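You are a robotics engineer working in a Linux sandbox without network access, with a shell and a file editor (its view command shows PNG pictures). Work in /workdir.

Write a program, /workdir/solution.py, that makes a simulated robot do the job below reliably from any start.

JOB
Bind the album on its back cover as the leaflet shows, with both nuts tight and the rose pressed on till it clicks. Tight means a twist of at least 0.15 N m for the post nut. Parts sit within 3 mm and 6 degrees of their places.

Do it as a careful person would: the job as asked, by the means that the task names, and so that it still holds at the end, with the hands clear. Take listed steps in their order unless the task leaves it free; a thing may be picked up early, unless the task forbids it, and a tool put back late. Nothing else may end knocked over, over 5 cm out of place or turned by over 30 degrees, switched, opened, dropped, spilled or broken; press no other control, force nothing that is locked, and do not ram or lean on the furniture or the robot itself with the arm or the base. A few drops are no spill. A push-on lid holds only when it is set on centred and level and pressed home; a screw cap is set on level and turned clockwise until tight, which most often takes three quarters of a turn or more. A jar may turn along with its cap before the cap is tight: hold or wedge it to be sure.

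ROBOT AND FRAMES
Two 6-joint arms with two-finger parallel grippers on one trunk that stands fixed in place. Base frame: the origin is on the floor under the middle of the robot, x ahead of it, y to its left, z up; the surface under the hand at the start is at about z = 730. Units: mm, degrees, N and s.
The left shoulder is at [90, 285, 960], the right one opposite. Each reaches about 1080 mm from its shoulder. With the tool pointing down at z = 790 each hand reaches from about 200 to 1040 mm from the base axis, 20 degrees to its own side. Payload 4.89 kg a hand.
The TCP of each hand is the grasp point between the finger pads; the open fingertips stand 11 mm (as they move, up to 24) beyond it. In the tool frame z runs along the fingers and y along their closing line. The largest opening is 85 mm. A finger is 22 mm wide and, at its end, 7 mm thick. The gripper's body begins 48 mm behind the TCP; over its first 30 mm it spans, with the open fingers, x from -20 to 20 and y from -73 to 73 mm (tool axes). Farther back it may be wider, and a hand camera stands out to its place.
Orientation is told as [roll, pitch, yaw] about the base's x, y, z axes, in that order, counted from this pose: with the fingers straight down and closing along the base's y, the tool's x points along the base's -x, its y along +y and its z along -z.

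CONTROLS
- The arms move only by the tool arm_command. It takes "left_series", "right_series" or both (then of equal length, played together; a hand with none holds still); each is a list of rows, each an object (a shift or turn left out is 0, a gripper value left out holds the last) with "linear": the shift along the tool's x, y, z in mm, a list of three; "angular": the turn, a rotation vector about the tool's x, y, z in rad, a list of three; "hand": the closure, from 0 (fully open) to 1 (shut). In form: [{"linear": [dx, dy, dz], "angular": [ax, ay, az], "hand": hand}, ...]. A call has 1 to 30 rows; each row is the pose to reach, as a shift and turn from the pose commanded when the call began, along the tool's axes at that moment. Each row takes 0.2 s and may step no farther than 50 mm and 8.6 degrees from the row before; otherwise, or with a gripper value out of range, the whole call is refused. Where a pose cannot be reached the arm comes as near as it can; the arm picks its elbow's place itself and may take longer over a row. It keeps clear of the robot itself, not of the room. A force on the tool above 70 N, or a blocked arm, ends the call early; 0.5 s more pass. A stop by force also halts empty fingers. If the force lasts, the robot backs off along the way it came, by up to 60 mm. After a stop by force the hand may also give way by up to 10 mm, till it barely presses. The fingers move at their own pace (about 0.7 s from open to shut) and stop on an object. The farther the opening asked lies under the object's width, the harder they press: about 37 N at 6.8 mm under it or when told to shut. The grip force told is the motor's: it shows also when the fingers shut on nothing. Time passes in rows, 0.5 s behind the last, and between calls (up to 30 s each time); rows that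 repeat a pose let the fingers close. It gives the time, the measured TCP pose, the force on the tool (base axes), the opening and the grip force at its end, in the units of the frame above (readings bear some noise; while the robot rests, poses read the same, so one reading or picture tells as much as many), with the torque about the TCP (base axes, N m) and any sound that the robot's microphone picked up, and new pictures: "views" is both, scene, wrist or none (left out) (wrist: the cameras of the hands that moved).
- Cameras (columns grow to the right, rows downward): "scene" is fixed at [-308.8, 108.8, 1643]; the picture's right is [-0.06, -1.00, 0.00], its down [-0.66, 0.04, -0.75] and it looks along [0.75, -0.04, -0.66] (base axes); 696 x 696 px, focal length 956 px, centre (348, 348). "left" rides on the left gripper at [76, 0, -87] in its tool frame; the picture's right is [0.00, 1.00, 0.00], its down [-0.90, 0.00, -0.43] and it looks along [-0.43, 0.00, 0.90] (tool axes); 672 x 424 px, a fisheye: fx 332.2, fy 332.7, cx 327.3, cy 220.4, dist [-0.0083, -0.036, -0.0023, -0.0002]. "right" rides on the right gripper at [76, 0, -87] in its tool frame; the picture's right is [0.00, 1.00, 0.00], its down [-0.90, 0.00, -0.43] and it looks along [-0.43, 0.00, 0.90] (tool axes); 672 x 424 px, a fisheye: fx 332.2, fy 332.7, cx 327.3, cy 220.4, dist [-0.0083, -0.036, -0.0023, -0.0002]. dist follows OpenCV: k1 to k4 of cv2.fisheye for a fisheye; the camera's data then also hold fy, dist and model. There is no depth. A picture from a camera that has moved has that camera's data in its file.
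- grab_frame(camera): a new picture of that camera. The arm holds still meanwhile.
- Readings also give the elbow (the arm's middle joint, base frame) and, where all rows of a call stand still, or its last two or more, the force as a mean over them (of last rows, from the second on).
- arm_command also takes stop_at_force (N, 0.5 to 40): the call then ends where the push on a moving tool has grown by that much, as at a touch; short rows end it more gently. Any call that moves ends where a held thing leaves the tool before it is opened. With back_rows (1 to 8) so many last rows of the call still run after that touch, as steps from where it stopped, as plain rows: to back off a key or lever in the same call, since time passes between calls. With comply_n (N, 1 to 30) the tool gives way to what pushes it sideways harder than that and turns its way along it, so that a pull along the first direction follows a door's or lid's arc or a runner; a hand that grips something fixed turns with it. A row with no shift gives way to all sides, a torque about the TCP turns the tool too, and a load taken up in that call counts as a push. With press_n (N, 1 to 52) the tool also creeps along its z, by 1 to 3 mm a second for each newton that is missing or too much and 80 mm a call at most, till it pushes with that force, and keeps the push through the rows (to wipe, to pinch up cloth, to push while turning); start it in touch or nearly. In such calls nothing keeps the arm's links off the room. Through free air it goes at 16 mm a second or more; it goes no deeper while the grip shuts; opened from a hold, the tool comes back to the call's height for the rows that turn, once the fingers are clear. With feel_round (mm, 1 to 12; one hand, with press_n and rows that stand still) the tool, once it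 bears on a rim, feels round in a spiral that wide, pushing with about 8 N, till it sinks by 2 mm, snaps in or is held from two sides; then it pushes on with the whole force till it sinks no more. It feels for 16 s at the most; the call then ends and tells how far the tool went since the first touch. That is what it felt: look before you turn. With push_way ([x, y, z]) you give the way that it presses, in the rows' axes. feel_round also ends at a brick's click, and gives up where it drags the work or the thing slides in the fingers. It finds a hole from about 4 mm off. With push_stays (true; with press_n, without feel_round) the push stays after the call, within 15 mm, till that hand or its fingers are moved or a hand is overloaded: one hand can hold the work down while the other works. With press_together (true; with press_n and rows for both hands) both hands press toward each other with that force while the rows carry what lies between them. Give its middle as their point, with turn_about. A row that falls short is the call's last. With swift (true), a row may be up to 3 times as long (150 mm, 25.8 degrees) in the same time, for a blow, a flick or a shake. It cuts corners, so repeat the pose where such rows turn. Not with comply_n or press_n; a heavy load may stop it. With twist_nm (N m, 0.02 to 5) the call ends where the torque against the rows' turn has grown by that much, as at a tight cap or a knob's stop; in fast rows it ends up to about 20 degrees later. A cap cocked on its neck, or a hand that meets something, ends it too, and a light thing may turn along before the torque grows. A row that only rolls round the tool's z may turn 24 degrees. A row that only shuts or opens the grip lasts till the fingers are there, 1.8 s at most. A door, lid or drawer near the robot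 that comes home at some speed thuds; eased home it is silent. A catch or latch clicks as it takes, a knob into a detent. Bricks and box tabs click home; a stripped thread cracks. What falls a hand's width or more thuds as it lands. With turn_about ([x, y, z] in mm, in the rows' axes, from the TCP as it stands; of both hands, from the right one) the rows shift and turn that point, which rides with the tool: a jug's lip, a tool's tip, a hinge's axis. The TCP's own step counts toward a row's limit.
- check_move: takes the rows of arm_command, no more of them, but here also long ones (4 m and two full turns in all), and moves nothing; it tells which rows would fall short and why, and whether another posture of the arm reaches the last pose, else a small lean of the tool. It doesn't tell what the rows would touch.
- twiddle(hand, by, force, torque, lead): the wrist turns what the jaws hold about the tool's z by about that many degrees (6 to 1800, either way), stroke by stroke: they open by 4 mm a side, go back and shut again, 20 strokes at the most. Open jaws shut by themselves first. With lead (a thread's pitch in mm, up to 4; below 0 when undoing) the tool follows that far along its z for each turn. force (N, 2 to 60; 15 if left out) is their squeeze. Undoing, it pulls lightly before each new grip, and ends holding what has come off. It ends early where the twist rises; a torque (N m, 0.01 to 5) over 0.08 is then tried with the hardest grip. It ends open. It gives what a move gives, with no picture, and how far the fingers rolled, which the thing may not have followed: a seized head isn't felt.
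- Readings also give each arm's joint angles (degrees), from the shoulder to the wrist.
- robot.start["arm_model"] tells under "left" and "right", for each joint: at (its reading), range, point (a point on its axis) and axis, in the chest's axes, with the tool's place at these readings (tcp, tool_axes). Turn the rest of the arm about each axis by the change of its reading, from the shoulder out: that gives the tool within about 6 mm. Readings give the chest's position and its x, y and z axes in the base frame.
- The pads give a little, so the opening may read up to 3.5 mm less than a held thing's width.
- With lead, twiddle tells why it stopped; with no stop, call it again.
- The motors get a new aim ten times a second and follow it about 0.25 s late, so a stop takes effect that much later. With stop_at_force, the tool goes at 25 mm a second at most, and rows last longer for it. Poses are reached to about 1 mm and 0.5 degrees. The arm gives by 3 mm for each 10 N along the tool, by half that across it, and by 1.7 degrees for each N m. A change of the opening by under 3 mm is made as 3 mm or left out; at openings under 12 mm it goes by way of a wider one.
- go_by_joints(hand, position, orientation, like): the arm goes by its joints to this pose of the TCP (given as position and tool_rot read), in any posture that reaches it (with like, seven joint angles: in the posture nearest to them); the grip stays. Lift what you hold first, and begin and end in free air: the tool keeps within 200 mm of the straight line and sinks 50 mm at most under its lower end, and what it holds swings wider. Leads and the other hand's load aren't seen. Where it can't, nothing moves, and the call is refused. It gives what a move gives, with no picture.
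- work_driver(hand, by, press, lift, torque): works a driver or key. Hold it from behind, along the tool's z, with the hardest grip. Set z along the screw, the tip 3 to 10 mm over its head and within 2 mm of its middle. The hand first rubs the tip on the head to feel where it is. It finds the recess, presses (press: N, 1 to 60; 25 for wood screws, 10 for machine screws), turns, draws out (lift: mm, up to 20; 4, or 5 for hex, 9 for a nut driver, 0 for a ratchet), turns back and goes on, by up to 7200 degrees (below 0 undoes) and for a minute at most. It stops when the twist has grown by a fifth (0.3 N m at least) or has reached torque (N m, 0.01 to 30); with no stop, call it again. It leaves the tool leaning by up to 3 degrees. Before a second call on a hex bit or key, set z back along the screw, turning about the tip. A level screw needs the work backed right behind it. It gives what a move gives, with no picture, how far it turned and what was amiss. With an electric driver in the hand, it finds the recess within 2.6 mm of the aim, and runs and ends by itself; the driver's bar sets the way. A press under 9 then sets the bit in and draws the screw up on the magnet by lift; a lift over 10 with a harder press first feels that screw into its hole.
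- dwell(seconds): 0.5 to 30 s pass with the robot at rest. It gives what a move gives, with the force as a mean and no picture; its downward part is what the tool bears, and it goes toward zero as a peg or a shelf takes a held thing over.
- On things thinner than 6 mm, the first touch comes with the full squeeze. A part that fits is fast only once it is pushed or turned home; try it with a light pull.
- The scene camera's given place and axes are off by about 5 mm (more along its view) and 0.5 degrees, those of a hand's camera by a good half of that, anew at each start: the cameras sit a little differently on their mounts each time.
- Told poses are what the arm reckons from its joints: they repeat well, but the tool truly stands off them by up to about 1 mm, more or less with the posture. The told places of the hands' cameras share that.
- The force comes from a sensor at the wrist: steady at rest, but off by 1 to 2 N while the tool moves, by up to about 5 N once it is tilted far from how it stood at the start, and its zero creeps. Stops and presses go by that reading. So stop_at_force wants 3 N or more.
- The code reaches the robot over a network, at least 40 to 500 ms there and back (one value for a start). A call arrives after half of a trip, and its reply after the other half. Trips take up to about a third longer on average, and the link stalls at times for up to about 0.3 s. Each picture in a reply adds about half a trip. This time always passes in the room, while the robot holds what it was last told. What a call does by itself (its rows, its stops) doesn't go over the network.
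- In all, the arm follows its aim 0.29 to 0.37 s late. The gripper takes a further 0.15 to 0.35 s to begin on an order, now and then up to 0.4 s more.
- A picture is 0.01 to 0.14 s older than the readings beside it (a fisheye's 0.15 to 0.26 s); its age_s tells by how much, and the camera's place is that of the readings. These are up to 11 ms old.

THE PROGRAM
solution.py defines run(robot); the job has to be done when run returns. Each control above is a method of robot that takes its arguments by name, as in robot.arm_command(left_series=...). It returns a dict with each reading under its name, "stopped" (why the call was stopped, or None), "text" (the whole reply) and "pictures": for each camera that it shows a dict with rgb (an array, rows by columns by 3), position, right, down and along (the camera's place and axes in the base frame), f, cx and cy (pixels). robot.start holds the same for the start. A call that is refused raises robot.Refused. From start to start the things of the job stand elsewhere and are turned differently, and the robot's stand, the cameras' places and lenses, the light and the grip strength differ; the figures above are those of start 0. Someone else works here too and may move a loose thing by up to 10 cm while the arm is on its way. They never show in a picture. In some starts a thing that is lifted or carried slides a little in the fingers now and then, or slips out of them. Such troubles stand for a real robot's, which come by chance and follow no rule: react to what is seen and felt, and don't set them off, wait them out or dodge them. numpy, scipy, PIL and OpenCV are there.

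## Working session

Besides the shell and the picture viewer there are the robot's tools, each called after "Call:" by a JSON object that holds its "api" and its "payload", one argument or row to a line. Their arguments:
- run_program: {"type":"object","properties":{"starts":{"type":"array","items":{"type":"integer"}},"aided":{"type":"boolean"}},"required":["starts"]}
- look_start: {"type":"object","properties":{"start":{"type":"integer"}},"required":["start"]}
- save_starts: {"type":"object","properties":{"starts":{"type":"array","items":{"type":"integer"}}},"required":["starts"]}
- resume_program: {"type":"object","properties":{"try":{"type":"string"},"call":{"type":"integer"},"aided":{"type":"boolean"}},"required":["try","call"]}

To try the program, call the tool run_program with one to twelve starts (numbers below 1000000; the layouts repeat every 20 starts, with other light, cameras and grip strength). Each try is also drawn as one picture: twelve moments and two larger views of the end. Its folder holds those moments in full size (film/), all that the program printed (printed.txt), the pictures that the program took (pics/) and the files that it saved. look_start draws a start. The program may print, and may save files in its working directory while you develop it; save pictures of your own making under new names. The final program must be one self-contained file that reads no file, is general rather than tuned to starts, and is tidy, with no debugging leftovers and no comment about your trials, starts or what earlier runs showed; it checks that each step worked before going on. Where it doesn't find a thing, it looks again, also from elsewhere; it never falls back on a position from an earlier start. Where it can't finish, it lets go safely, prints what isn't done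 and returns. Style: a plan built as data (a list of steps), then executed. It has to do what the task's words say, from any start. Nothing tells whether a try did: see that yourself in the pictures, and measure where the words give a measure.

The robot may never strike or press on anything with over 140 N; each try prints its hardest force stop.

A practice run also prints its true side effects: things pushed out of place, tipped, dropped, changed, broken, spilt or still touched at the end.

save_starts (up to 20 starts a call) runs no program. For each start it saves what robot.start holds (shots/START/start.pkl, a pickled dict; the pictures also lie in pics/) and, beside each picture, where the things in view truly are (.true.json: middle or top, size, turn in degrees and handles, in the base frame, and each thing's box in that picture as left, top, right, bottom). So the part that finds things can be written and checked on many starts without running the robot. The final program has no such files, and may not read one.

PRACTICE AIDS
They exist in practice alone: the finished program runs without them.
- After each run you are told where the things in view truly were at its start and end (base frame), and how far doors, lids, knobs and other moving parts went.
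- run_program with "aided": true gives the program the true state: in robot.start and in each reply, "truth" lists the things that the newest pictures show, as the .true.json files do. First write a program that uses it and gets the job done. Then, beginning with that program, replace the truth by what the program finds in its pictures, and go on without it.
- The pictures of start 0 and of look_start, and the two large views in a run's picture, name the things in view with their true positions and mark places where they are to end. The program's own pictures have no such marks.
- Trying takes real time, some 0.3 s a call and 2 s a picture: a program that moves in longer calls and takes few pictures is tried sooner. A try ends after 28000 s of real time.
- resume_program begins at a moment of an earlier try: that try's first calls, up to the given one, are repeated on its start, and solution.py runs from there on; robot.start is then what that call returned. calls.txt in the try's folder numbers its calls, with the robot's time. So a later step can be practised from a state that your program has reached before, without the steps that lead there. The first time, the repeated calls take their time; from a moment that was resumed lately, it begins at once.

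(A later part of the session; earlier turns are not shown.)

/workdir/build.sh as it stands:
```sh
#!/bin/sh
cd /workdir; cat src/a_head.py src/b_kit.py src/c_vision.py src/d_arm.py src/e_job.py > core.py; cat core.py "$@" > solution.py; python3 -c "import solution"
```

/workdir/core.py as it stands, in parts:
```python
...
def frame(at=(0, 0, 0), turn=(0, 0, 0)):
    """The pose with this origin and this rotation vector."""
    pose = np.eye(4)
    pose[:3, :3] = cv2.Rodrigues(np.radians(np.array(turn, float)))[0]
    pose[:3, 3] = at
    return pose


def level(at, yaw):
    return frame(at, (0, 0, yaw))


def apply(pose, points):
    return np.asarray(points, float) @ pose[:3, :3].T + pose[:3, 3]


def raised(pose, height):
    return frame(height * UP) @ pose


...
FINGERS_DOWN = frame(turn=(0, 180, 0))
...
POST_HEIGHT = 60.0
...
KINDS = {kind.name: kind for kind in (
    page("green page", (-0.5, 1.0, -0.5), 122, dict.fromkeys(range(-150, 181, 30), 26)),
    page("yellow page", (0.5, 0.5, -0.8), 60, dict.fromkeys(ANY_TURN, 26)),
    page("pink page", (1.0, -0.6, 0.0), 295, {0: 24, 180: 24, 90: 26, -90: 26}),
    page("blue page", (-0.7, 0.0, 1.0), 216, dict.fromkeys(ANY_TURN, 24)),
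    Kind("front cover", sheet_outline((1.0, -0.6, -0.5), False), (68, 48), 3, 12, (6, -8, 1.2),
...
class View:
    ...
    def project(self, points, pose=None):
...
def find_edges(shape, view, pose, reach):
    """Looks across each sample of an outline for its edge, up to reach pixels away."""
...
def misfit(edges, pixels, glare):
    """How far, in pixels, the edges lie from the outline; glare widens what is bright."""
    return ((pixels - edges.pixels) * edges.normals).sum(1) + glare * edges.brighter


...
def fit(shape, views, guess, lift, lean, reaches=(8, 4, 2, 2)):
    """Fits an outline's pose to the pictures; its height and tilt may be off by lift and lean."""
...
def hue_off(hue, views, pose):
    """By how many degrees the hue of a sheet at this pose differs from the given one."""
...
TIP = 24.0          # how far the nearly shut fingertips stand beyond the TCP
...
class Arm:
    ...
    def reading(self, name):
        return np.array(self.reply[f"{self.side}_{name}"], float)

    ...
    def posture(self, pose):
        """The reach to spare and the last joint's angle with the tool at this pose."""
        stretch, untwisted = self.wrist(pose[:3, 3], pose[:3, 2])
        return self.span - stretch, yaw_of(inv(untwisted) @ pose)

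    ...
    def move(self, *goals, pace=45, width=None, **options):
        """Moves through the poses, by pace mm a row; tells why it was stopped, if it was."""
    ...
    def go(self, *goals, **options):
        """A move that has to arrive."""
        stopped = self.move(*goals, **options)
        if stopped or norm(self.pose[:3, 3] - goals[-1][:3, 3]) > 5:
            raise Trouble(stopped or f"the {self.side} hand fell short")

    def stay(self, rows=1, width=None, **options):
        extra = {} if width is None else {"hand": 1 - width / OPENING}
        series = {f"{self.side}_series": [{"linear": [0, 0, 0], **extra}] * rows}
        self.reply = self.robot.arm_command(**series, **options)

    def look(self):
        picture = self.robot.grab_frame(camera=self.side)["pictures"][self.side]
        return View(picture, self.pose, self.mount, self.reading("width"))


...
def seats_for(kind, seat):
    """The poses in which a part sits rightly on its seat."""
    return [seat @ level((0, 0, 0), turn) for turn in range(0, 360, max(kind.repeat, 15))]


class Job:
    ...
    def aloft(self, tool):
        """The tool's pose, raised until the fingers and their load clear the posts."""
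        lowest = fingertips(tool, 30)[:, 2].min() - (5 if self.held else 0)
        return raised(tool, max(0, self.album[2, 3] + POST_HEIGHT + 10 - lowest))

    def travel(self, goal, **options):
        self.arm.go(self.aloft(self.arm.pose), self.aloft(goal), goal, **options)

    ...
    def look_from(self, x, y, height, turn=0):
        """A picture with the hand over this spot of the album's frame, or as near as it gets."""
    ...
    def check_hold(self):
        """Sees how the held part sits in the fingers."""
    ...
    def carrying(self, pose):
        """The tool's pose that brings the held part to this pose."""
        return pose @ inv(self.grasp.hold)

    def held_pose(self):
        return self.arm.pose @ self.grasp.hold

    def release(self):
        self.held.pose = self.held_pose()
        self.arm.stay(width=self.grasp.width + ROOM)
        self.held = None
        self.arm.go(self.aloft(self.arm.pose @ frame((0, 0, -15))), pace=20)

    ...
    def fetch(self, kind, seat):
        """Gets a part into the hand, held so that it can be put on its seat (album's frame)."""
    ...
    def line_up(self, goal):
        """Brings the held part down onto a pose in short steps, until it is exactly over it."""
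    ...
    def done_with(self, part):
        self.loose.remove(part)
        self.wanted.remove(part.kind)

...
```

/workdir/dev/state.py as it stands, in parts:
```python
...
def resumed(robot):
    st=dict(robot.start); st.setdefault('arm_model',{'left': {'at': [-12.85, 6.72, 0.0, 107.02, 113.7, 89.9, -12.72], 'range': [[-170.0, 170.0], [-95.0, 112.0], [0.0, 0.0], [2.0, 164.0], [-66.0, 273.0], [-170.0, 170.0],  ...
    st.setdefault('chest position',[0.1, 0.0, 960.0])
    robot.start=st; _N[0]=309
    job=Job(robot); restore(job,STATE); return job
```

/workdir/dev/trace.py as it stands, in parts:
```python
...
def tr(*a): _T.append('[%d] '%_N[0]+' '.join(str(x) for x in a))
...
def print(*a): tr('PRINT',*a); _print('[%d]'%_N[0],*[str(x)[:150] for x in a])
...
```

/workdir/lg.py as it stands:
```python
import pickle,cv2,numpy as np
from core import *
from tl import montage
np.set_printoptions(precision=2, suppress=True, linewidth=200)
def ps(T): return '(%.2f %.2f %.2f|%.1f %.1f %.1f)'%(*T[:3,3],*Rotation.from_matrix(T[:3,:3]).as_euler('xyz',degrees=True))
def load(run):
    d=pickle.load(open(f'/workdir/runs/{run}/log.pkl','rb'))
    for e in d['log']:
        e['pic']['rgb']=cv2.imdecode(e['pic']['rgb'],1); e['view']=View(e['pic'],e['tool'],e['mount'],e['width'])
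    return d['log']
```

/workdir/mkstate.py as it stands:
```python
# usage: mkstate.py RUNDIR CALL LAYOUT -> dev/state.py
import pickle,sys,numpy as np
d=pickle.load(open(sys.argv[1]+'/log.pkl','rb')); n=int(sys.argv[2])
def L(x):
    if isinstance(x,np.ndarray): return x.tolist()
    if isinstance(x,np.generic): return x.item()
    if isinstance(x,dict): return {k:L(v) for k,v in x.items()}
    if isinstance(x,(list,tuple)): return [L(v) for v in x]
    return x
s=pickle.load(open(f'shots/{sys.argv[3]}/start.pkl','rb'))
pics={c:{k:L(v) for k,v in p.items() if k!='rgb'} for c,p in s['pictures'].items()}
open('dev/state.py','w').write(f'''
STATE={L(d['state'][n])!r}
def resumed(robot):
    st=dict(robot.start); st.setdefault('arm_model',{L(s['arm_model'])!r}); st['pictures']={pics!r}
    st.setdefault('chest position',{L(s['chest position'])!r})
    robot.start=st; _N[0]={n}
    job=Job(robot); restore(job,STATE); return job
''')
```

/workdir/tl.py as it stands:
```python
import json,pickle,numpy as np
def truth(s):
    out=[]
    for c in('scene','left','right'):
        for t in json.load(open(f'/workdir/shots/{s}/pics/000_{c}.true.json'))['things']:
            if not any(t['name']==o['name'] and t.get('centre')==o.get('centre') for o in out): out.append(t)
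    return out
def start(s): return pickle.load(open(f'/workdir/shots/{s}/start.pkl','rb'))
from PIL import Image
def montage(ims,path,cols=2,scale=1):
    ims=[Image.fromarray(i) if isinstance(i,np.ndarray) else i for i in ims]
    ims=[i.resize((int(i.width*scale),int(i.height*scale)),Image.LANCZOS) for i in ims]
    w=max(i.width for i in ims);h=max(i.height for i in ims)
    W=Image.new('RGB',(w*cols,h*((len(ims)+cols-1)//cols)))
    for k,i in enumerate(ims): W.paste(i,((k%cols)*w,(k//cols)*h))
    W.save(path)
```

```bash
cd /workdir && cat runs/008_start0/trace.txt | cut -c1-700; python3 -c "
from lg import *
L=load('008_start0'); print([e['n'] for e in L])
montage([e['pic']['rgb'] for e in [L[i] for i in (5,-6,-5,-3,-2,-1)]],'v/a.png',2)"
```

```text
[310] CHOOSE nut right direct (0.00 0.00 -14.50|0.0 0.0 -90.0)
[312]   follow True (403.11 152.95 750.09|0.0 0.0 -44.9) s1.00
[314]   follow True (403.49 153.51 748.44|0.0 0.0 -44.9) s1.00
[318]   hold (0.46 0.26 -14.41|0.5 -0.2 -90.2) s1.00 w 21.5 F [-0.2 -0.5 -0.5] at (-353.63 -155.56 84.29|0.4 -0.1 -0.0)
[320]   hold (0.41 0.26 -14.42|0.4 -0.1 -90.2) s0.86 w 21.5 F [-0.1 -0.2 -0.2] at (-56.57 30.03 79.58|0.1 -0.2 -15.1)
[328]   lined (-0.16 -0.11 -0.52|-0.3 -0.1 -0.2)
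[329]   > arm_command {'stop_at_force': 5} [744.6, 76.5, 821.5] [-0.1, -0.8, -0.4] [0.13, -0.05, 0.0] 21.5 ["stopped in row 7 (right hand): the force on the tool changed by as much as was asked; the commanded pose now lies on the row's line, as far along as the tool got"]
[330]   hold (0.48 0.26 -14.48|0.3 -0.0 -90.2) s0.88 w 21.5 F [-0.1 -0.8 -0.4] at (-57.29 31.29 67.12|0.2 0.1 -15.2)
[331]   > twiddle {'hand': 'right', 'by': 1800, 'lead': 0.8, 'torque': 0.22} [744.9, 76.5, 818.9] [-0.1, -0.9, -0.1] [0.1, -0.01, 0.02] 32.5 ['fingers rolled: 1050.0', 'strokes: 7']
[331] ['clock: 580.3', 'right_position: [744.9, 76.5, 818.9]', 'right_tool_rot: [0.7, 0.5, -119.3]', 'right_wrist_force: [-0.1, -0.9, -0.1]', 'right_mean force: [-0.04, -0.83, 0.0]', 'right_torque: [0.1, -0.01, 0.02]', 'right_width: 32.5', 'right_grip_force: 0.1', 'fingers rolled: 1050.0', 'strokes: 7'] None ['stopped', 'text', 'clock', 'fingers rolled', 'strokes', 'pictures']
[332] DONE nut (-353.21 -155.29 8.54|0.0 0.0 0.0)
[335] CHOOSE nut left direct (0.00 0.00 -14.50|0.0 0.0 -45.0)
[337]   follow True (681.28 248.05 750.89|0.0 0.0 -44.9) s1.00
[339]   follow True (681.71 248.12 750.01|0.0 0.0 -44.9) s1.00
[343]   hold (-0.60 -0.08 -13.81|-0.4 -0.4 -47.7) s0.95 w 21.5 F [ 0.6  0.  -1.3] at (-222.67 107.15 86.09|-0.1 -0.2 -2.6)
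[345]   hold (-0.38 -0.11 -14.03|-0.7 -0.0 -43.5) s1.00 w 21.5 F [ 0.3  0.7 -0.6] at (-57.05 -31.04 79.27|-0.3 0.0 -26.0)
[347]   lined (-0.01 -0.24 -0.03|0.2 -0.1 -0.1)
[348]   > arm_command {'stop_at_force': 5} [701.4, 33.3, 826.8] [-0.3, -0.1, -0.5] [0.0, -0.05, 0.0] 21.5 ["stopped in row 3 (left hand): the force on the tool changed by as much as was asked; the commanded pose now lies on the row's line, as far along as the tool got"]
[349]   hold (-0.23 -0.13 -14.10|-0.7 0.1 -51.8) s0.98 w 21.5 F [-0.3 -0.1 -0.5] at (-57.03 -31.29 73.20|0.1 0.1 -38.3)
[350]   > twiddle {'hand': 'left', 'by': 1800, 'lead': 0.8, 'torque': 0.22} [702.2, 33.1, 828.1] [0.0, -1.1, -1.3] [0.18, 0.0, 0.01] 0.0 ['fingers rolled: 860.0', 'strokes: 6', 'stopped: the grip shut on nothing']
[350] ['clock: 673.4', 'right_position: [459.7, -461.6, 996.9]', 'right_tool_rot: [-0.1, 0.4, -0.2]', 'right_wrist_force: [0.3, 0.3, -0.1]', 'right_mean force: [0.31, 0.13, -0.18]', 'right_torque: [-0.04, 0.06, 0.01]', 'right_width: 32.5', 'right_grip_force: 0.1', 'fingers rolled: 860.0', 'strokes: 6', 'stopped: the grip shut on nothing'] the grip shut on nothing ['stopped', 'text', 'clock', 'fingers rolled', 'strokes', 'pictures']
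[351] DONE nut (-222.41 107.16 10.51|0.0 0.0 -0.0)
[363] cpu 1.3333172610000001
[312, 314, 318, 320, 330, 332, 337, 339, 343, 345, 349, 351, 354, 356, 358, 360, 363]
```

View /workdir/v/a.png

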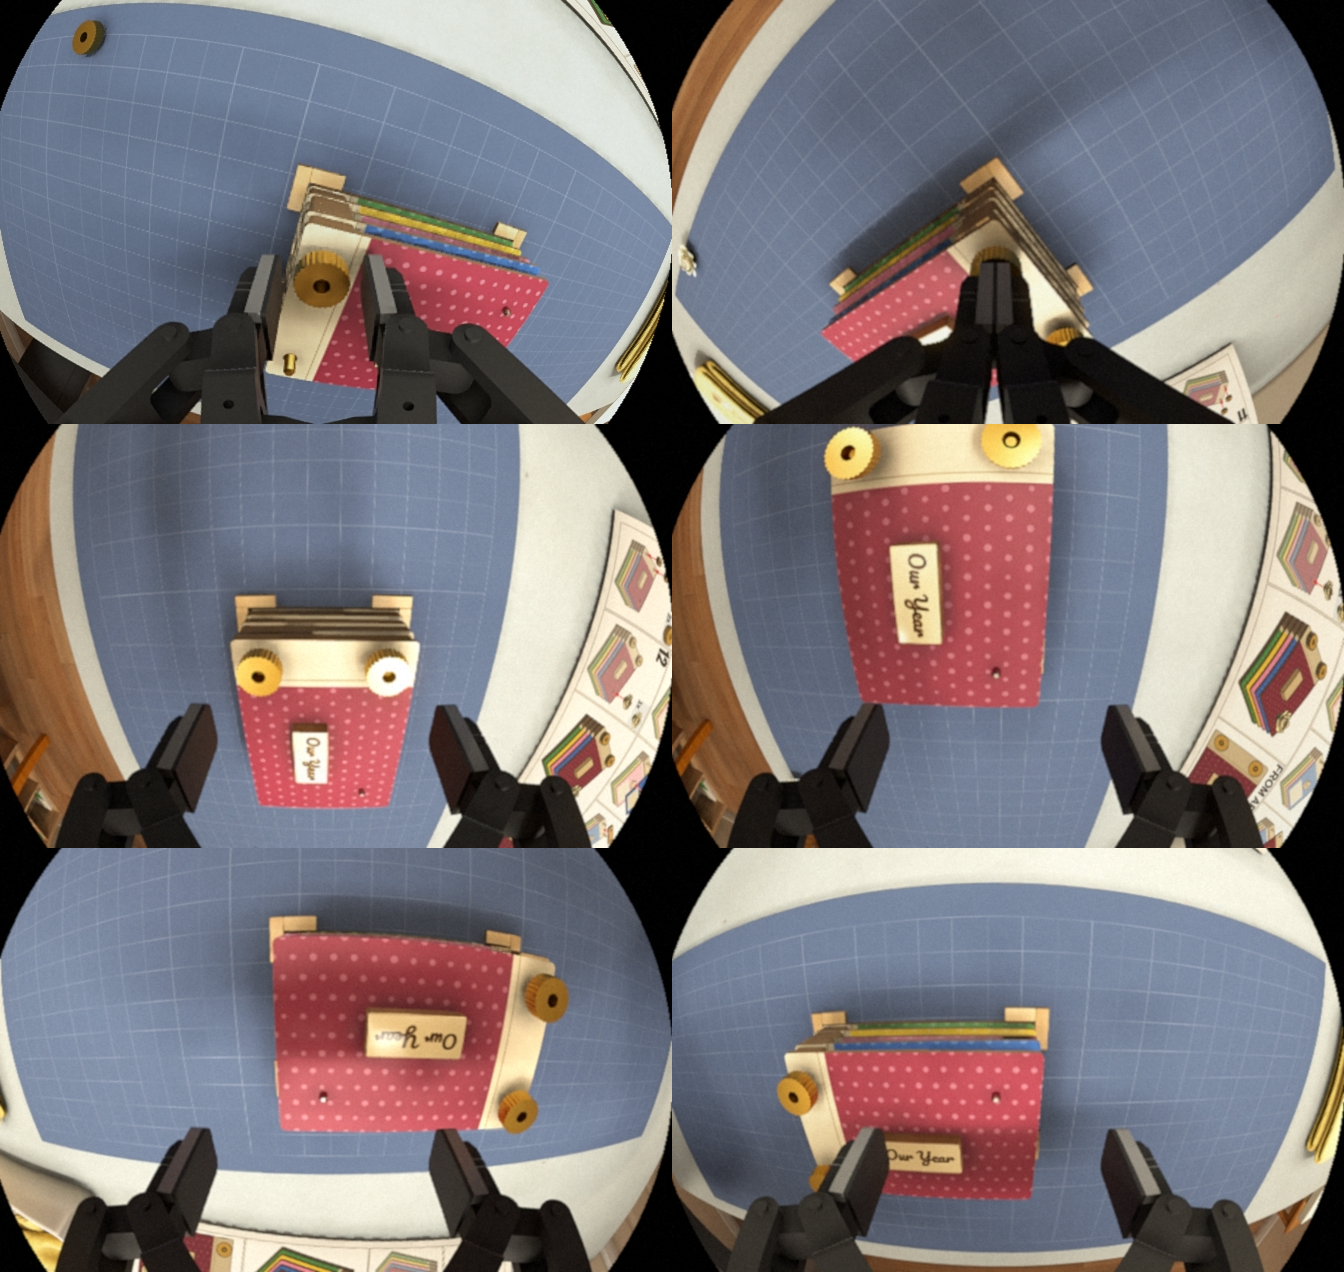

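```bash
cd /workdir && cat > dev/e5.py <<'E'
def short(r): return [l for l in r['text'].split('\n') if not l.startswith(('left_','right_','chest')) and 'joint' not in l and 'elbow' not in l]
def experiment(robot):
    job=resumed(robot)
    kind=KINDS['nut']
    for y in (31,-31):
        place=frame((-57,y,job.stack+kind.depth))
        job.fetch(kind,place)
        arm=job.arm; part=job.held
        seat=min(seats_for(kind,job.album@place),key=lambda pose:abs(arm.posture(job.carrying(pose))[1]))
        entry=raised(seat,POST_HEIGHT-job.stack)
        job.travel(job.carrying(raised(entry,7)),pace=30)
        job.check_hold()
        job.line_up(raised(entry,1.5))
        arm.move(job.carrying(raised(entry,-18)),pace=2,stop_at_force=5)
        job.check_hold()
        if job.held_pose()[2,3]>entry[2,3]-3:
            arm.stay(rows=3,press_n=8,feel_round=2)
            job.check_hold()
        for k in range(6):
            arm.reply=robot.twiddle(hand=arm.side,by=1800,lead=0.8,torque=0.22)
            tr(short(arm.reply),arm.reading('tool_rot'))
            arm.look()
            if arm.reply['stopped']: break
        job.held=None; 
        arm.go(job.aloft(raised(arm.pose,20)))
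        job.done_with(part)
    job.look_from(-57,0,110)
E
./build.sh dev/trace.py dev/state.py dev/e5.py; python3 - <<'E'
from tl import *
s=start(0)
print([ (t['name'],t.get('box')) for t in json.load(open('/workdir/shots/0/pics/000_scene.true.json'))['things'] if 'leaf' in t['name']])
E
```

```text
[]
```

Call:
{"api": "resume_program", "payload": {
  "try": "006_start0",
  "call": 309
}}

```text
start 0: the program ran to its end; ended at 876 s after 51 calls; force stops 0; side effects: none; picture: runs/009_start0/film.png
truly, at the start (base frame, mm): green album page middle [593.0, 335.0, 742.0], turned 79.0 degrees; spine spacer middle [665.0, 146.0, 740.0], turned 36.0 degrees; yellow album page middle [912.0, -226.0, 742.0], turned -49.0 degrees; spine spacer middle [878.0, 4.0, 740.0], turned -139.0 degrees; pink album page middle [1039.0, -155.0, 742.0], turned 137.0 degrees; spine spacer middle [594.0, 57.0, 740.0], turned -48.0 degrees; blue album page middle [523.0, 163.0, 742.0], turned -48.0 degrees; spine spacer middle [806.0, -156.0, 740.0], turned -39.0 degrees; front cover middle [662.0, -79.0, 742.0], turned -24.0 degrees; post nut middle [683.0, 247.0, 742.0], turned 51.0 degrees; post nut middle [404.0, 153.0, 742.0], turned -93.0 degrees; cover rose middle [795.0, -265.0, 745.0], turned 76.0 degrees; album project board middle [742.0, -7.0, 735.0], turned -45.0 degrees; back cover middle [764.0, 14.0, 767.0], turned -45.0 degrees
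truly, at the end (base frame, mm): green album page middle [764.0, 15.0, 746.0], turned -45.0 degrees; spine spacer middle [722.0, 55.0, 747.0], turned 135.0 degrees; yellow album page middle [764.0, 15.0, 757.0], turned -45.0 degrees; spine spacer middle [724.0, 55.0, 781.0], turned 135.0 degrees; pink album page middle [764.0, 15.0, 768.0], turned -45.0 degrees; spine spacer middle [723.0, 54.0, 758.0], turned -45.0 degrees; blue album page middle [765.0, 16.0, 780.0], turned -44.0 degrees; spine spacer middle [724.0, 55.0, 770.0], turned -45.0 degrees; front cover middle [764.0, 15.0, 792.0], turned -45.0 degrees; post nut middle [702.0, 33.0, 795.0], turned -7.0 degrees; post nut middle [745.0, 77.0, 795.0], turned -133.0 degrees; cover rose middle [795.0, -265.0, 745.0], turned 76.0 degrees; back cover middle [764.0, 15.0, 767.0], turned -45.0 degrees; album project board middle [742.0, -7.0, 735.0], turned -45.0 degrees; album leaflet middle [1024.0, 203.0, 863.0], turned -51.0 degrees
```

```bash
cd /workdir && cat runs/009_start0/trace.txt | cut -c1-500; python3 -c "
from lg import *
L=load('009_start0'); print([e['n'] for e in L])
montage([e['pic']['rgb'] for e in [L[i] for i in (7,-1)]],'v/a.png',2)"
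```

```text
[310] CHOOSE nut right direct (0.00 0.00 -14.50|0.0 0.0 -90.0)
[312]   follow True (402.92 152.76 750.27|0.0 0.0 -44.9) s1.00
[314]   follow True (403.07 153.01 749.57|0.0 0.0 -44.9) s1.00
[318]   hold (0.21 0.25 -14.55|-0.1 -0.1 -90.2) s1.00 w 21.5 F [ 0.  -0.6 -0.8] at (-352.91 -156.10 84.15|-0.2 -0.0 -0.0)
[320]   hold (0.32 0.24 -14.69|-0.5 -0.1 -90.2) s0.86 w 21.5 F [-0.4 -1.1  0. ] at (-56.47 30.19 80.41|-0.1 -0.1 -15.2)
[324]   lined (-0.27 0.04 0.11|-0.1 -0.1 -0.2)
[325]   > arm_command {'stop_at_force': 5} [744.7, 76.2, 822.4] [-0.5, -0.1, 1.4] [-0.04, -0.07, 0.0] 21.5 ["stopped in row 6 (right hand): the force on the tool changed by as much as was asked; the commanded pose now lies on the row's line, as far along as the tool got"]
[326]   hold (0.45 0.24 -14.85|-0.9 -0.1 -90.0) s0.86 w 21.5 F [-0.5 -0.1  1.4] at (-56.91 31.22 67.65|-0.5 -0.2 -15.1)
[327]   > twiddle {'hand': 'right', 'by': 1800, 'lead': 0.8, 'torque': 0.22} [744.5, 76.2, 820.0] [-0.1, 0.0, -0.8] [-0.03, -0.02, 0.01] 32.5 ['fingers rolled: 1050.0', 'strokes: 7']
[327] ['clock: 575.0', 'fingers rolled: 1050.0', 'strokes: 7'] [   1.1    0.3 -119.4]
[329]   > twiddle {'hand': 'right', 'by': 1800, 'lead': 0.8, 'torque': 0.22} [745.1, 76.5, 818.4] [-0.3, -0.2, -0.6] [0.01, -0.03, 0.01] 32.5 ['fingers rolled: 900.0', 'strokes: 6']
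[329] ['clock: 638.5', 'fingers rolled: 900.0', 'strokes: 6'] [   0.4    0.1 -119.5]
[331]   > twiddle {'hand': 'right', 'by': 1800, 'lead': 0.8, 'torque': 0.22} [745.0, 76.1, 818.7] [-0.1, -0.2, -0.3] [0.02, 0.0, 0.0] 32.5 ['fingers rolled: 225.0', 'strokes: 4', 'stopped: the twist at the wrist rose to the torque asked for']
[331] ['clock: 675.1', 'fingers rolled: 225.0', 'strokes: 4', 'stopped: the twist at the wrist rose to the torque asked for'] [-0.5 -0.5 61.1]
[333] DONE nut (-353.16 -155.95 9.67|0.0 0.0 0.0)
[335] CHOOSE nut left direct (0.00 0.00 -14.50|0.0 0.0 -45.0)
[337]   follow True (681.16 248.12 751.33|0.0 0.0 -44.9) s1.00
[339]   follow True (682.23 248.00 748.98|0.0 0.0 -42.6) s1.00
[343]   hold (0.60 -0.15 -15.16|-0.4 0.1 -50.8) s0.91 w 21.5 F [-0.9  0.6 -1.8] at (-222.29 107.60 84.04|-0.4 0.0 -3.7)
[345]   hold (0.59 -0.20 -15.13|-0.1 0.1 -50.8) s1.00 w 21.5 F [ 0.   0.7 -2. ] at (-55.89 -30.95 78.67|-0.0 0.1 -29.7)
[349]   lined (-0.02 0.15 0.18|0.4 -0.0 -0.1)
[350]   > arm_command {'stop_at_force': 5} [701.0, 34.1, 822.6] [0.3, -0.2, -0.1] [0.01, 0.04, 0.02] 21.5 ["stopped in row 5 (left hand): the force on the tool changed by as much as was asked; the commanded pose now lies on the row's line, as far along as the tool got"]
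[351]   hold (0.65 -0.18 -15.22|-0.1 0.3 -50.8) s0.98 w 21.5 F [ 0.3 -0.2 -0.1] at (-57.05 -30.85 67.88|0.3 0.1 -30.1)
[352]   > twiddle {'hand': 'left', 'by': 1800, 'lead': 0.8, 'torque': 0.22} [701.4, 33.6, 821.3] [-0.3, 0.1, -1.3] [0.0, -0.05, 0.01] 32.5 ['fingers rolled: 1050.0', 'strokes: 7']
[352] ['clock: 768.8', 'fingers rolled: 1050.0', 'strokes: 7'] [   0.4   -0.3 -173.9]
[354]   > twiddle {'hand': 'left', 'by': 1800, 'lead': 0.8, 'torque': 0.22} [701.3, 33.7, 820.9] [0.1, 0.4, -1.2] [-0.02, 0.02, 0.01] 32.5 ['fingers rolled: 900.0', 'strokes: 6']
[354] ['clock: 834.6', 'fingers rolled: 900.0', 'strokes: 6'] [   0.6   -0.3 -173.7]
[356]   > twiddle {'hand': 'left', 'by': 1800, 'lead': 0.8, 'torque': 0.22} [701.1, 33.7, 820.8] [-0.2, -0.7, -0.9] [0.11, -0.04, 0.01] 32.5 ['fingers rolled: 225.0', 'strokes: 4', 'stopped: the twist at the wrist rose to the torque asked for']
[356] ['clock: 870.4', 'fingers rolled: 225.0', 'strokes: 4', 'stopped: the twist at the wrist rose to the torque asked for'] [-0.4  0.3  7.1]
[358] DONE nut (-221.96 107.44 9.48|0.0 0.0 2.3)
[360] cpu 1.621487211
[312, 314, 318, 320, 326, 328, 330, 332, 337, 339, 343, 345, 351, 353, 355, 357, 360]
```

View /workdir/v/a.png

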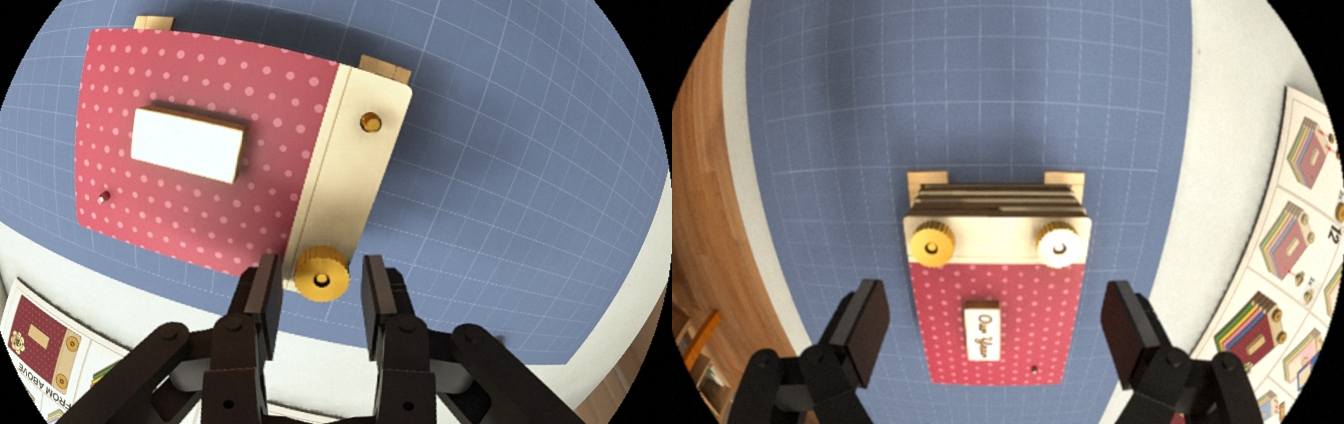

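```bash
cd /workdir && tail -4 runs/009_start0/calls.txt; python3 mkstate.py runs/009_start0 358 0; cat > dev/e6.py <<'E'
def short(r): return [l for l in r['text'].split('\n') if not l.startswith(('left_','right_','chest')) and 'joint' not in l and 'elbow' not in l]
def tru(robot,side,names):
    r=robot.grab_frame(camera=side)
    T=r['truth']
    if isinstance(T,dict): T=T.get(side,T)
    if isinstance(T,dict): T=T.get('things',T)
    return [{k:v for k,v in t.items() if 'box' not in k} for t in T if any(n in t['name'] for n in names)]
def experiment(robot):
    job=resumed(robot)
    kind=KINDS['rose']
    place=frame((46,26,job.stack+kind.depth))
    job.fetch(kind,place)
    arm=job.arm; part=job.held
    seat=job.album@place
    job.travel(job.carrying(raised(seat,20)),pace=30)
    job.check_hold()
    job.line_up(raised(seat,11))
    tr(tru(robot,arm.side,['rose','front']))
    arm.move(job.carrying(raised(seat,-1)),pace=2,stop_at_force=4)
    job.check_hold()
    tr(tru(robot,arm.side,['rose','front']))
    for f in (8,16,25,35,46):
        arm.stay(rows=10,press_n=f)
        job.check_hold()
        tr(tru(robot,arm.side,['rose','front']))
        if 'click' in arm.reply['text']: break
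    job.release()
    job.done_with(part)
    job.look_from(46,26,110)
    tr(tru(robot,arm.side,['rose','front']))
    job.look_from(46,26,110,90)
    g=job.album@level((-57,-31,job.stack+2+2.5+TIP),0)@FINGERS_DOWN
    job.travel(job.aloft(g),width=32); arm.go(g,pace=5); arm.stay(width=0)
    tr(tru(robot,arm.side,['nut']),arm.reading('torque'))
    for k in range(8):
        arm.reply=robot.arm_command(**{arm.side+'_series':[{'angular':[0,0,np.radians(0.7)]}]*2})
        tr(k,arm.reading('tool_rot'),arm.reading('torque'),[t.get('turn_deg',t) for t in tru(robot,arm.side,['nut'])],short(arm.reply))
        if abs(arm.reading('torque')[2])>0.35: break
    arm.stay(width=32); arm.go(job.aloft(raised(g,20)))
E
./build.sh dev/trace.py dev/state.py dev/e6.py; grep -n truth dev/base0.py dev/e1.py | head -5; python3 -c "
from tl import *
print(truth(0)[9])"
```

```text
357 870.6 s grab_frame
358 871.9 s arm_command
359 875.4 s arm_command
360 875.6 s grab_frame
dev/e1.py:3:    T = robot.start['truth']
{'name': 'post nut', 'centre': [683.0, 247.0, 742.0], 'size': [22.0, 22.0, 12.0], 'yaw': 51.0, 'tilt': 0, 'foot_top_z': [736.0, 748.0], 'box': [197, 341, 214, 356]}
```

```bash
cd /workdir && sed -i "s/t.get('turn_deg',t)/(t['centre'],t['yaw'])/" dev/e6.py && ./build.sh dev/trace.py dev/state.py dev/e6.py; sed -n 1,8p dev/e1.py
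```

```text
def run(robot):
    b = Bot(robot)
    T = robot.start['truth']
    print(T)
    T = T['things'] if isinstance(T,dict) and 'things' in T else T
    def th(n): return [t for t in T if n in t['name']]
    t0=time.time()
    h='left'
```

Call:
{"api": "resume_program", "payload": {
  "try": "009_start0",
  "call": 358,
  "aided": true
}}

```text
start 0: the program crashed; ended at 925 s after 37 calls; force stops 0; side effects: al cover is still touched; picture: runs/010_start0/film.png
truly, at the start (base frame, mm): green album page middle [593.0, 335.0, 742.0], turned 79.0 degrees; spine spacer middle [665.0, 146.0, 740.0], turned 36.0 degrees; yellow album page middle [912.0, -226.0, 742.0], turned -49.0 degrees; spine spacer middle [878.0, 4.0, 740.0], turned -139.0 degrees; pink album page middle [1039.0, -155.0, 742.0], turned 137.0 degrees; spine spacer middle [594.0, 57.0, 740.0], turned -48.0 degrees; blue album page middle [523.0, 163.0, 742.0], turned -48.0 degrees; spine spacer middle [806.0, -156.0, 740.0], turned -39.0 degrees; front cover middle [662.0, -79.0, 742.0], turned -24.0 degrees; post nut middle [683.0, 247.0, 742.0], turned 51.0 degrees; post nut middle [404.0, 153.0, 742.0], turned -93.0 degrees; cover rose middle [795.0, -265.0, 745.0], turned 76.0 degrees; album project board middle [742.0, -7.0, 735.0], turned -45.0 degrees; back cover middle [764.0, 14.0, 767.0], turned -45.0 degrees
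truly, at the end (base frame, mm): green album page middle [764.0, 15.0, 746.0], turned -45.0 degrees; spine spacer middle [723.0, 54.0, 747.0], turned 135.0 degrees; yellow album page middle [764.0, 15.0, 757.0], turned -45.0 degrees; spine spacer middle [725.0, 54.0, 781.0], turned 135.0 degrees; pink album page middle [764.0, 14.0, 768.0], turned -45.0 degrees; spine spacer middle [724.0, 54.0, 758.0], turned -45.0 degrees; blue album page middle [766.0, 15.0, 779.0], turned -44.0 degrees; spine spacer middle [725.0, 55.0, 770.0], turned -45.0 degrees; front cover middle [765.0, 15.0, 791.0], turned -45.0 degrees; post nut middle [702.0, 32.0, 795.0], turned -7.0 degrees; post nut middle [746.0, 76.0, 795.0], turned -134.0 degrees; cover rose middle [816.0, 0.0, 797.0], turned -44.0 degrees; back cover middle [765.0, 14.0, 767.0], turned -45.0 degrees; album project board middle [743.0, -7.0, 735.0], turned -45.0 degrees; album leaflet middle [1024.0, 203.0, 863.0], turned -51.0 degrees
Traceback (most recent call last):
  File "solution.py", line 990, in run
    try: globals().get('experiment',_run)(_Spy(robot))
         ~~~~~~~~~~~~~~~~~~~~~~~~~~~~~~~~^^^^^^^^^^^^^
  File "solution.py", line 1027, in experiment
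    job.release()
    ~~~~~~~~~~~^^
  File "solution.py", line 802, in release
    self.arm.go(self.aloft(self.arm.pose @ frame((0, 0, -15))), pace=20)
    ~~~~~~~~~~~^^^^^^^^^^^^^^^^^^^^^^^^^^^^^^^^^^^^^^^^^^^^^^^^^^^^^^^^^
  File "solution.py", line 504, in go
    raise Trouble(stopped or f"the {self.side} hand fell short")
<run_path>.Trouble: the right hand fell short
```

```bash
cd /workdir && cat runs/010_start0/trace.txt | sed "s/'size': \[[^]]*\], //g" | cut -c1-600; python3 -c "
from lg import *
L=load('010_start0'); print([e['n'] for e in L])
montage([e['pic']['rgb'] for e in [L[i] for i in (3,-1)]],'v/a.png',2)"
```

```text
[360] CHOOSE rose right direct (0.00 0.00 -15.00|0.0 0.0 75.0)
[362]   follow True (795.45 -264.96 747.40|0.0 0.0 76.3) s0.83
[364]   follow True (794.70 -264.79 749.23|0.0 0.0 76.0) s0.75
[368]   hold (-0.38 1.01 -15.06|-0.1 0.5 75.4) s0.64 w 29.5 F [0.1 0.2 0.2] at (218.12 -175.63 84.04|-0.3 0.3 121.3)
[370]   hold (-0.51 0.46 -14.97|-0.6 0.9 74.2) s0.63 w 29.5 F [ 0.7 -0.1  0. ] at (45.51 26.74 74.93|-0.4 0.3 -1.4)
[374]   lined (0.23 -0.21 0.94|0.0 -0.1 -0.4)
[375] [{'name': 'front cover', 'centre': [764.0, 15.0, 792.0], 'yaw': -45.0, 'tilt': 0, 'foot_top_z': [786.0, 798.0]}, {'name': 'cover rose', 'centre': [814.0, -1.0, 803.0], 'yaw': -45.0, 'tilt': 2, 'foot_top_z': [793.0, 813.0]}]
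[376]   > arm_command {'stop_at_force': 4} [813.4, 0.1, 821.7] [1.0, 0.6, 1.5] [-0.06, 0.17, 0.02] 29.5 ["stopped in row 3 (right hand): the force on the tool changed by as much as was asked; the commanded pose now lies on the row's line, as far along as the tool got"]
[377]   hold (-0.58 0.83 -14.97|-0.7 1.1 75.3) s0.64 w 29.5 F [1.  0.6 1.5] at (46.42 26.10 66.85|-0.1 0.1 0.7)
[378] [{'name': 'front cover', 'centre': [764.0, 15.0, 792.0], 'yaw': -45.0, 'tilt': 0, 'foot_top_z': [786.0, 798.0]}, {'name': 'cover rose', 'centre': [814.0, -1.0, 803.0], 'yaw': -45.0, 'tilt': 2, 'foot_top_z': [793.0, 813.0]}]
[379]   > arm_command {'press_n': 8} [814.2, 0.5, 817.0] [-0.1, 0.8, 7.6] [-0.02, 0.16, 0.01] 29.5 ['heard: snap']
[380]   hold (-0.56 0.90 -14.99|-0.7 1.2 75.5) s0.70 w 29.5 F [-0.1  0.8  7.6] at (46.73 26.94 62.13|-0.2 0.4 1.0)
[381] [{'name': 'front cover', 'centre': [764.0, 15.0, 792.0], 'yaw': -45.0, 'tilt': 0, 'foot_top_z': [786.0, 798.0]}, {'name': 'cover rose', 'centre': [815.0, 0.0, 798.0], 'yaw': -45.0, 'tilt': 1, 'foot_top_z': [788.0, 808.0]}]
[382]   > arm_command {'press_n': 16} [814.5, 0.6, 816.9] [-1.6, -0.5, 15.5] [0.0, 0.27, 0.03] 29.5 []
[383]   hold (-0.55 0.83 -15.00|-0.9 1.4 75.3) s0.67 w 29.5 F [-1.6 -0.5 15.5] at (46.81 27.19 62.02|-0.4 0.6 0.8)
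[384] [{'name': 'front cover', 'centre': [764.0, 15.0, 792.0], 'yaw': -45.0, 'tilt': 0, 'foot_top_z': [785.0, 798.0]}, {'name': 'cover rose', 'centre': [815.0, 0.0, 798.0], 'yaw': -45.0, 'tilt': 1, 'foot_top_z': [788.0, 808.0]}]
[385]   > arm_command {'press_n': 25} [814.9, 0.6, 816.1] [-1.9, 0.2, 25.5] [-0.02, 0.21, 0.03] 29.5 []
[386]   hold (-0.49 0.98 -14.89|-1.3 1.7 75.8) s0.70 w 29.5 F [-1.9  0.2 25.5] at (47.33 27.56 61.34|-0.4 0.6 1.3)
[387] [{'name': 'front cover', 'centre': [765.0, 15.0, 791.0], 'yaw': -45.0, 'tilt': 0, 'foot_top_z': [785.0, 798.0]}, {'name': 'cover rose', 'centre': [815.0, 0.0, 798.0], 'yaw': -45.0, 'tilt': 1, 'foot_top_z': [788.0, 807.0]}]
[388]   > arm_command {'press_n': 35} [816.1, 0.6, 808.8] [-1.1, -1.9, 33.8] [0.19, 0.4, 0.0] 29.5 []
[389]   hold (3.64 0.54 -14.80|-1.5 1.9 76.4) s0.64 w 29.5 F [-1.1 -1.9 33.8] at (48.77 24.36 54.06|-0.4 1.2 1.9)
[390] [{'name': 'front cover', 'centre': [765.0, 14.0, 789.0], 'yaw': -45.0, 'tilt': 2, 'foot_top_z': [781.0, 798.0]}, {'name': 'cover rose', 'centre': [816.0, 0.0, 794.0], 'yaw': -44.0, 'tilt': 1, 'foot_top_z': [785.0, 804.0]}]
[391]   > arm_command {'press_n': 46} [816.4, 0.6, 808.1] [-3.5, -3.3, 45.1] [0.2, 0.6, 0.05] 29.5 []
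[392]   hold (3.85 0.63 -14.74|-1.6 2.2 76.5) s0.57 w 29.5 F [-3.5 -3.3 45.1] at (49.10 24.39 53.41|-0.5 1.5 2.0)
[393] [{'name': 'front cover', 'centre': [766.0, 14.0, 789.0], 'yaw': -45.0, 'tilt': 2, 'foot_top_z': [780.0, 798.0]}, {'name': 'cover rose', 'centre': [817.0, 0.0, 794.0], 'yaw': -44.0, 'tilt': 2, 'foot_top_z': [784.0, 803.0]}]
[395] cpu 0.833174471
[362, 364, 368, 370, 377, 380, 383, 386, 389, 392]
```

View /workdir/v/a.png

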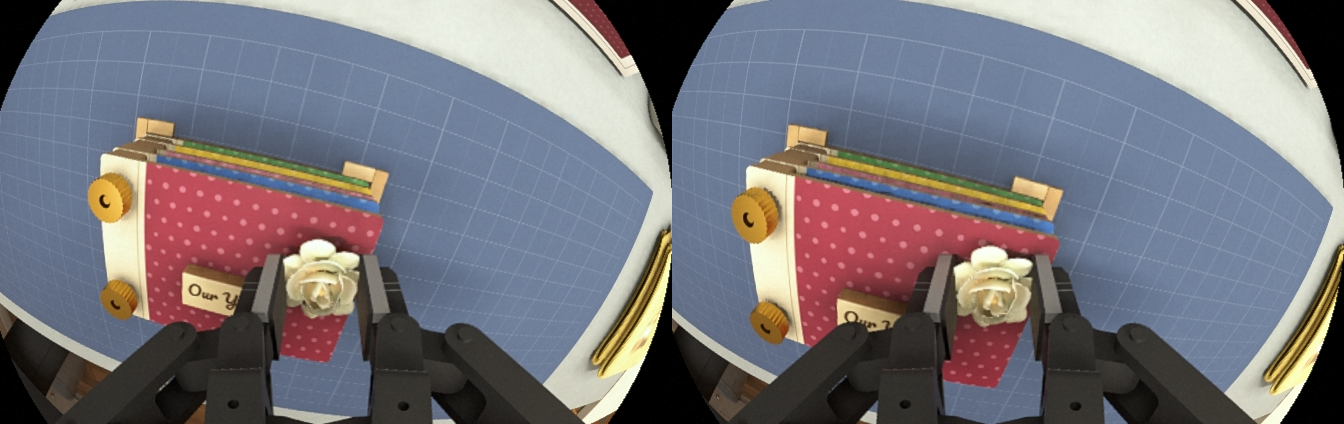

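```bash
cd /workdir && grep -n -A8 "CHOOSE pink" runs/006_start4/trace.txt | head -24 | cut -c1-200; python3 - <<'E'
from lg import *
L=load('006_start4'); print([e['n'] for e in L][-40:])
E
```

```text
49:[135] CHOOSE pink page right direct (-2.00 0.00 -25.20|0.0 0.0 0.0)
50-[137]   follow True (518.14 -834.64 738.22|0.0 0.0 -88.3) s0.98
51-[143]   follow False (518.14 -834.64 738.22|0.0 0.0 -88.3) s0.99
52:[144] CHOOSE pink page right direct (-2.00 0.00 -25.20|0.0 0.0 0.0)
53-[146]   follow True (518.55 -834.68 738.20|0.0 0.0 -88.3) s0.98
54-[152]   follow False (518.55 -834.68 738.20|0.0 0.0 -88.3) s0.99
55:[153] CHOOSE pink page right direct (-2.00 0.00 -25.20|0.0 0.0 0.0)
56-[155]   follow True (518.45 -835.01 738.45|0.0 0.0 -88.2) s0.96
57-[161]   follow False (518.45 -835.01 738.45|0.0 0.0 -88.2) s0.99
58:[162] CHOOSE pink page right direct (-2.00 0.00 -25.20|0.0 0.0 0.0)
59-[164]   follow True (518.19 -834.85 738.23|0.0 0.0 -88.2) s0.94
60-[170]   follow False (518.19 -834.85 738.23|0.0 0.0 -88.2) s0.98
61:[171] CHOOSE pink page right direct (-2.00 0.00 -25.20|0.0 0.0 0.0)
62-[173]   follow True (518.25 -834.78 738.18|0.0 0.0 -88.2) s0.99
63-[179]   follow False (518.25 -834.78 738.18|0.0 0.0 -88.2) s0.99
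64:[180] CHOOSE pink page right direct (-2.00 0.00 -25.20|0.0 0.0 0.0)
65-[182]   follow True (518.34 -834.55 738.33|0.0 0.0 -88.2) s0.98
66-[188]   follow False (518.34 -834.55 738.33|0.0 0.0 -88.2) s1.00
67:[189] CHOOSE pink page right direct (-2.00 0.00 -25.20|0.0 0.0 0.0)
68-[191]   follow True (518.10 -834.98 738.19|0.0 0.0 -88.2) s0.96
69-[197]   follow False (518.10 -834.98 738.19|0.0 0.0 -88.2) s1.00
70:[198] CHOOSE pink page right direct (-2.00 0.00 -25.20|0.0 0.0 0.0)
71-[200]   follow True (518.35 -834.91 738.42|0.0 0.0 -88.3) s1.00
72-[206]   follow False (518.35 -834.91 738.42|0.0 0.0 -88.3) s0.99
[339, 341, 343, 345, 348, 350, 352, 354, 359, 361, 363, 365, 368, 370, 372, 374, 377, 379, 381, 383, 386, 388, 390, 392, 395, 397, 399, 401, 404, 406, 408, 410, 413, 415, 417, 419, 422, 424, 426, 428]
```

```bash
cd /workdir && cat >> lg.py <<'E'
def draw(view,shape,pose,scale=2,crop=True):
    im=cv2.resize(view.picture['rgb'],None,fx=scale,fy=scale,interpolation=cv2.INTER_CUBIC)
    e=find_edges(shape,view,pose,2); px=view.project(apply(pose,shape.points)); err=misfit(e,px,0)
    for p,w,s,r in zip(px,e.weights,e.shown,err):
        c=(0,0,255) if not s else (0,255,0) if w>0.1 and abs(r)<1.1 else (255,0,0)
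        cv2.circle(im,tuple(((p+0.5)*scale-0.5).round().astype(int).tolist()),2,c,-1)
    if crop:
        lo=np.maximum(px.min(0)-25,0)*scale;hi=(px.max(0)+25)*scale
        im=im[int(lo[1]):int(hi[1]),int(lo[0]):int(hi[0])]
    return im
E
python3 - <<'E'
from lg import *
L={e['n']:e for e in load('006_start4')}
k=KINDS['pink page']; P=level((518.14,-834.64,738.22),-88.3)
vs=[L[137]['view'],L[139]['view']]
s=fit(k.outline,vs,P,3,10); print(ps(s.pose),s.support,[hue_off(k.hue,[v],P) for v in vs])
ims=[draw(v,k.outline,s.pose) for v in vs]
for e in [e for e in L.values() if e['held'] and 'page' in e['held']][1:6:3]:
    kk=KINDS[e['held']]; s=fit(kk.outline,[e['view']],e['tool']@e['hold'],3,10); print(e['n'],s.support); ims.append(draw(e['view'],kk.outline,s.pose))
montage(ims,'v/a.png',2)
E
```

```text
(518.23 -834.82 738.14|0.4 0.3 -88.3) 0.8436781609195402 [np.float32(10.022247), np.float32(33.77533)]
39 0.7865853658536586
79 0.774390243902439
```

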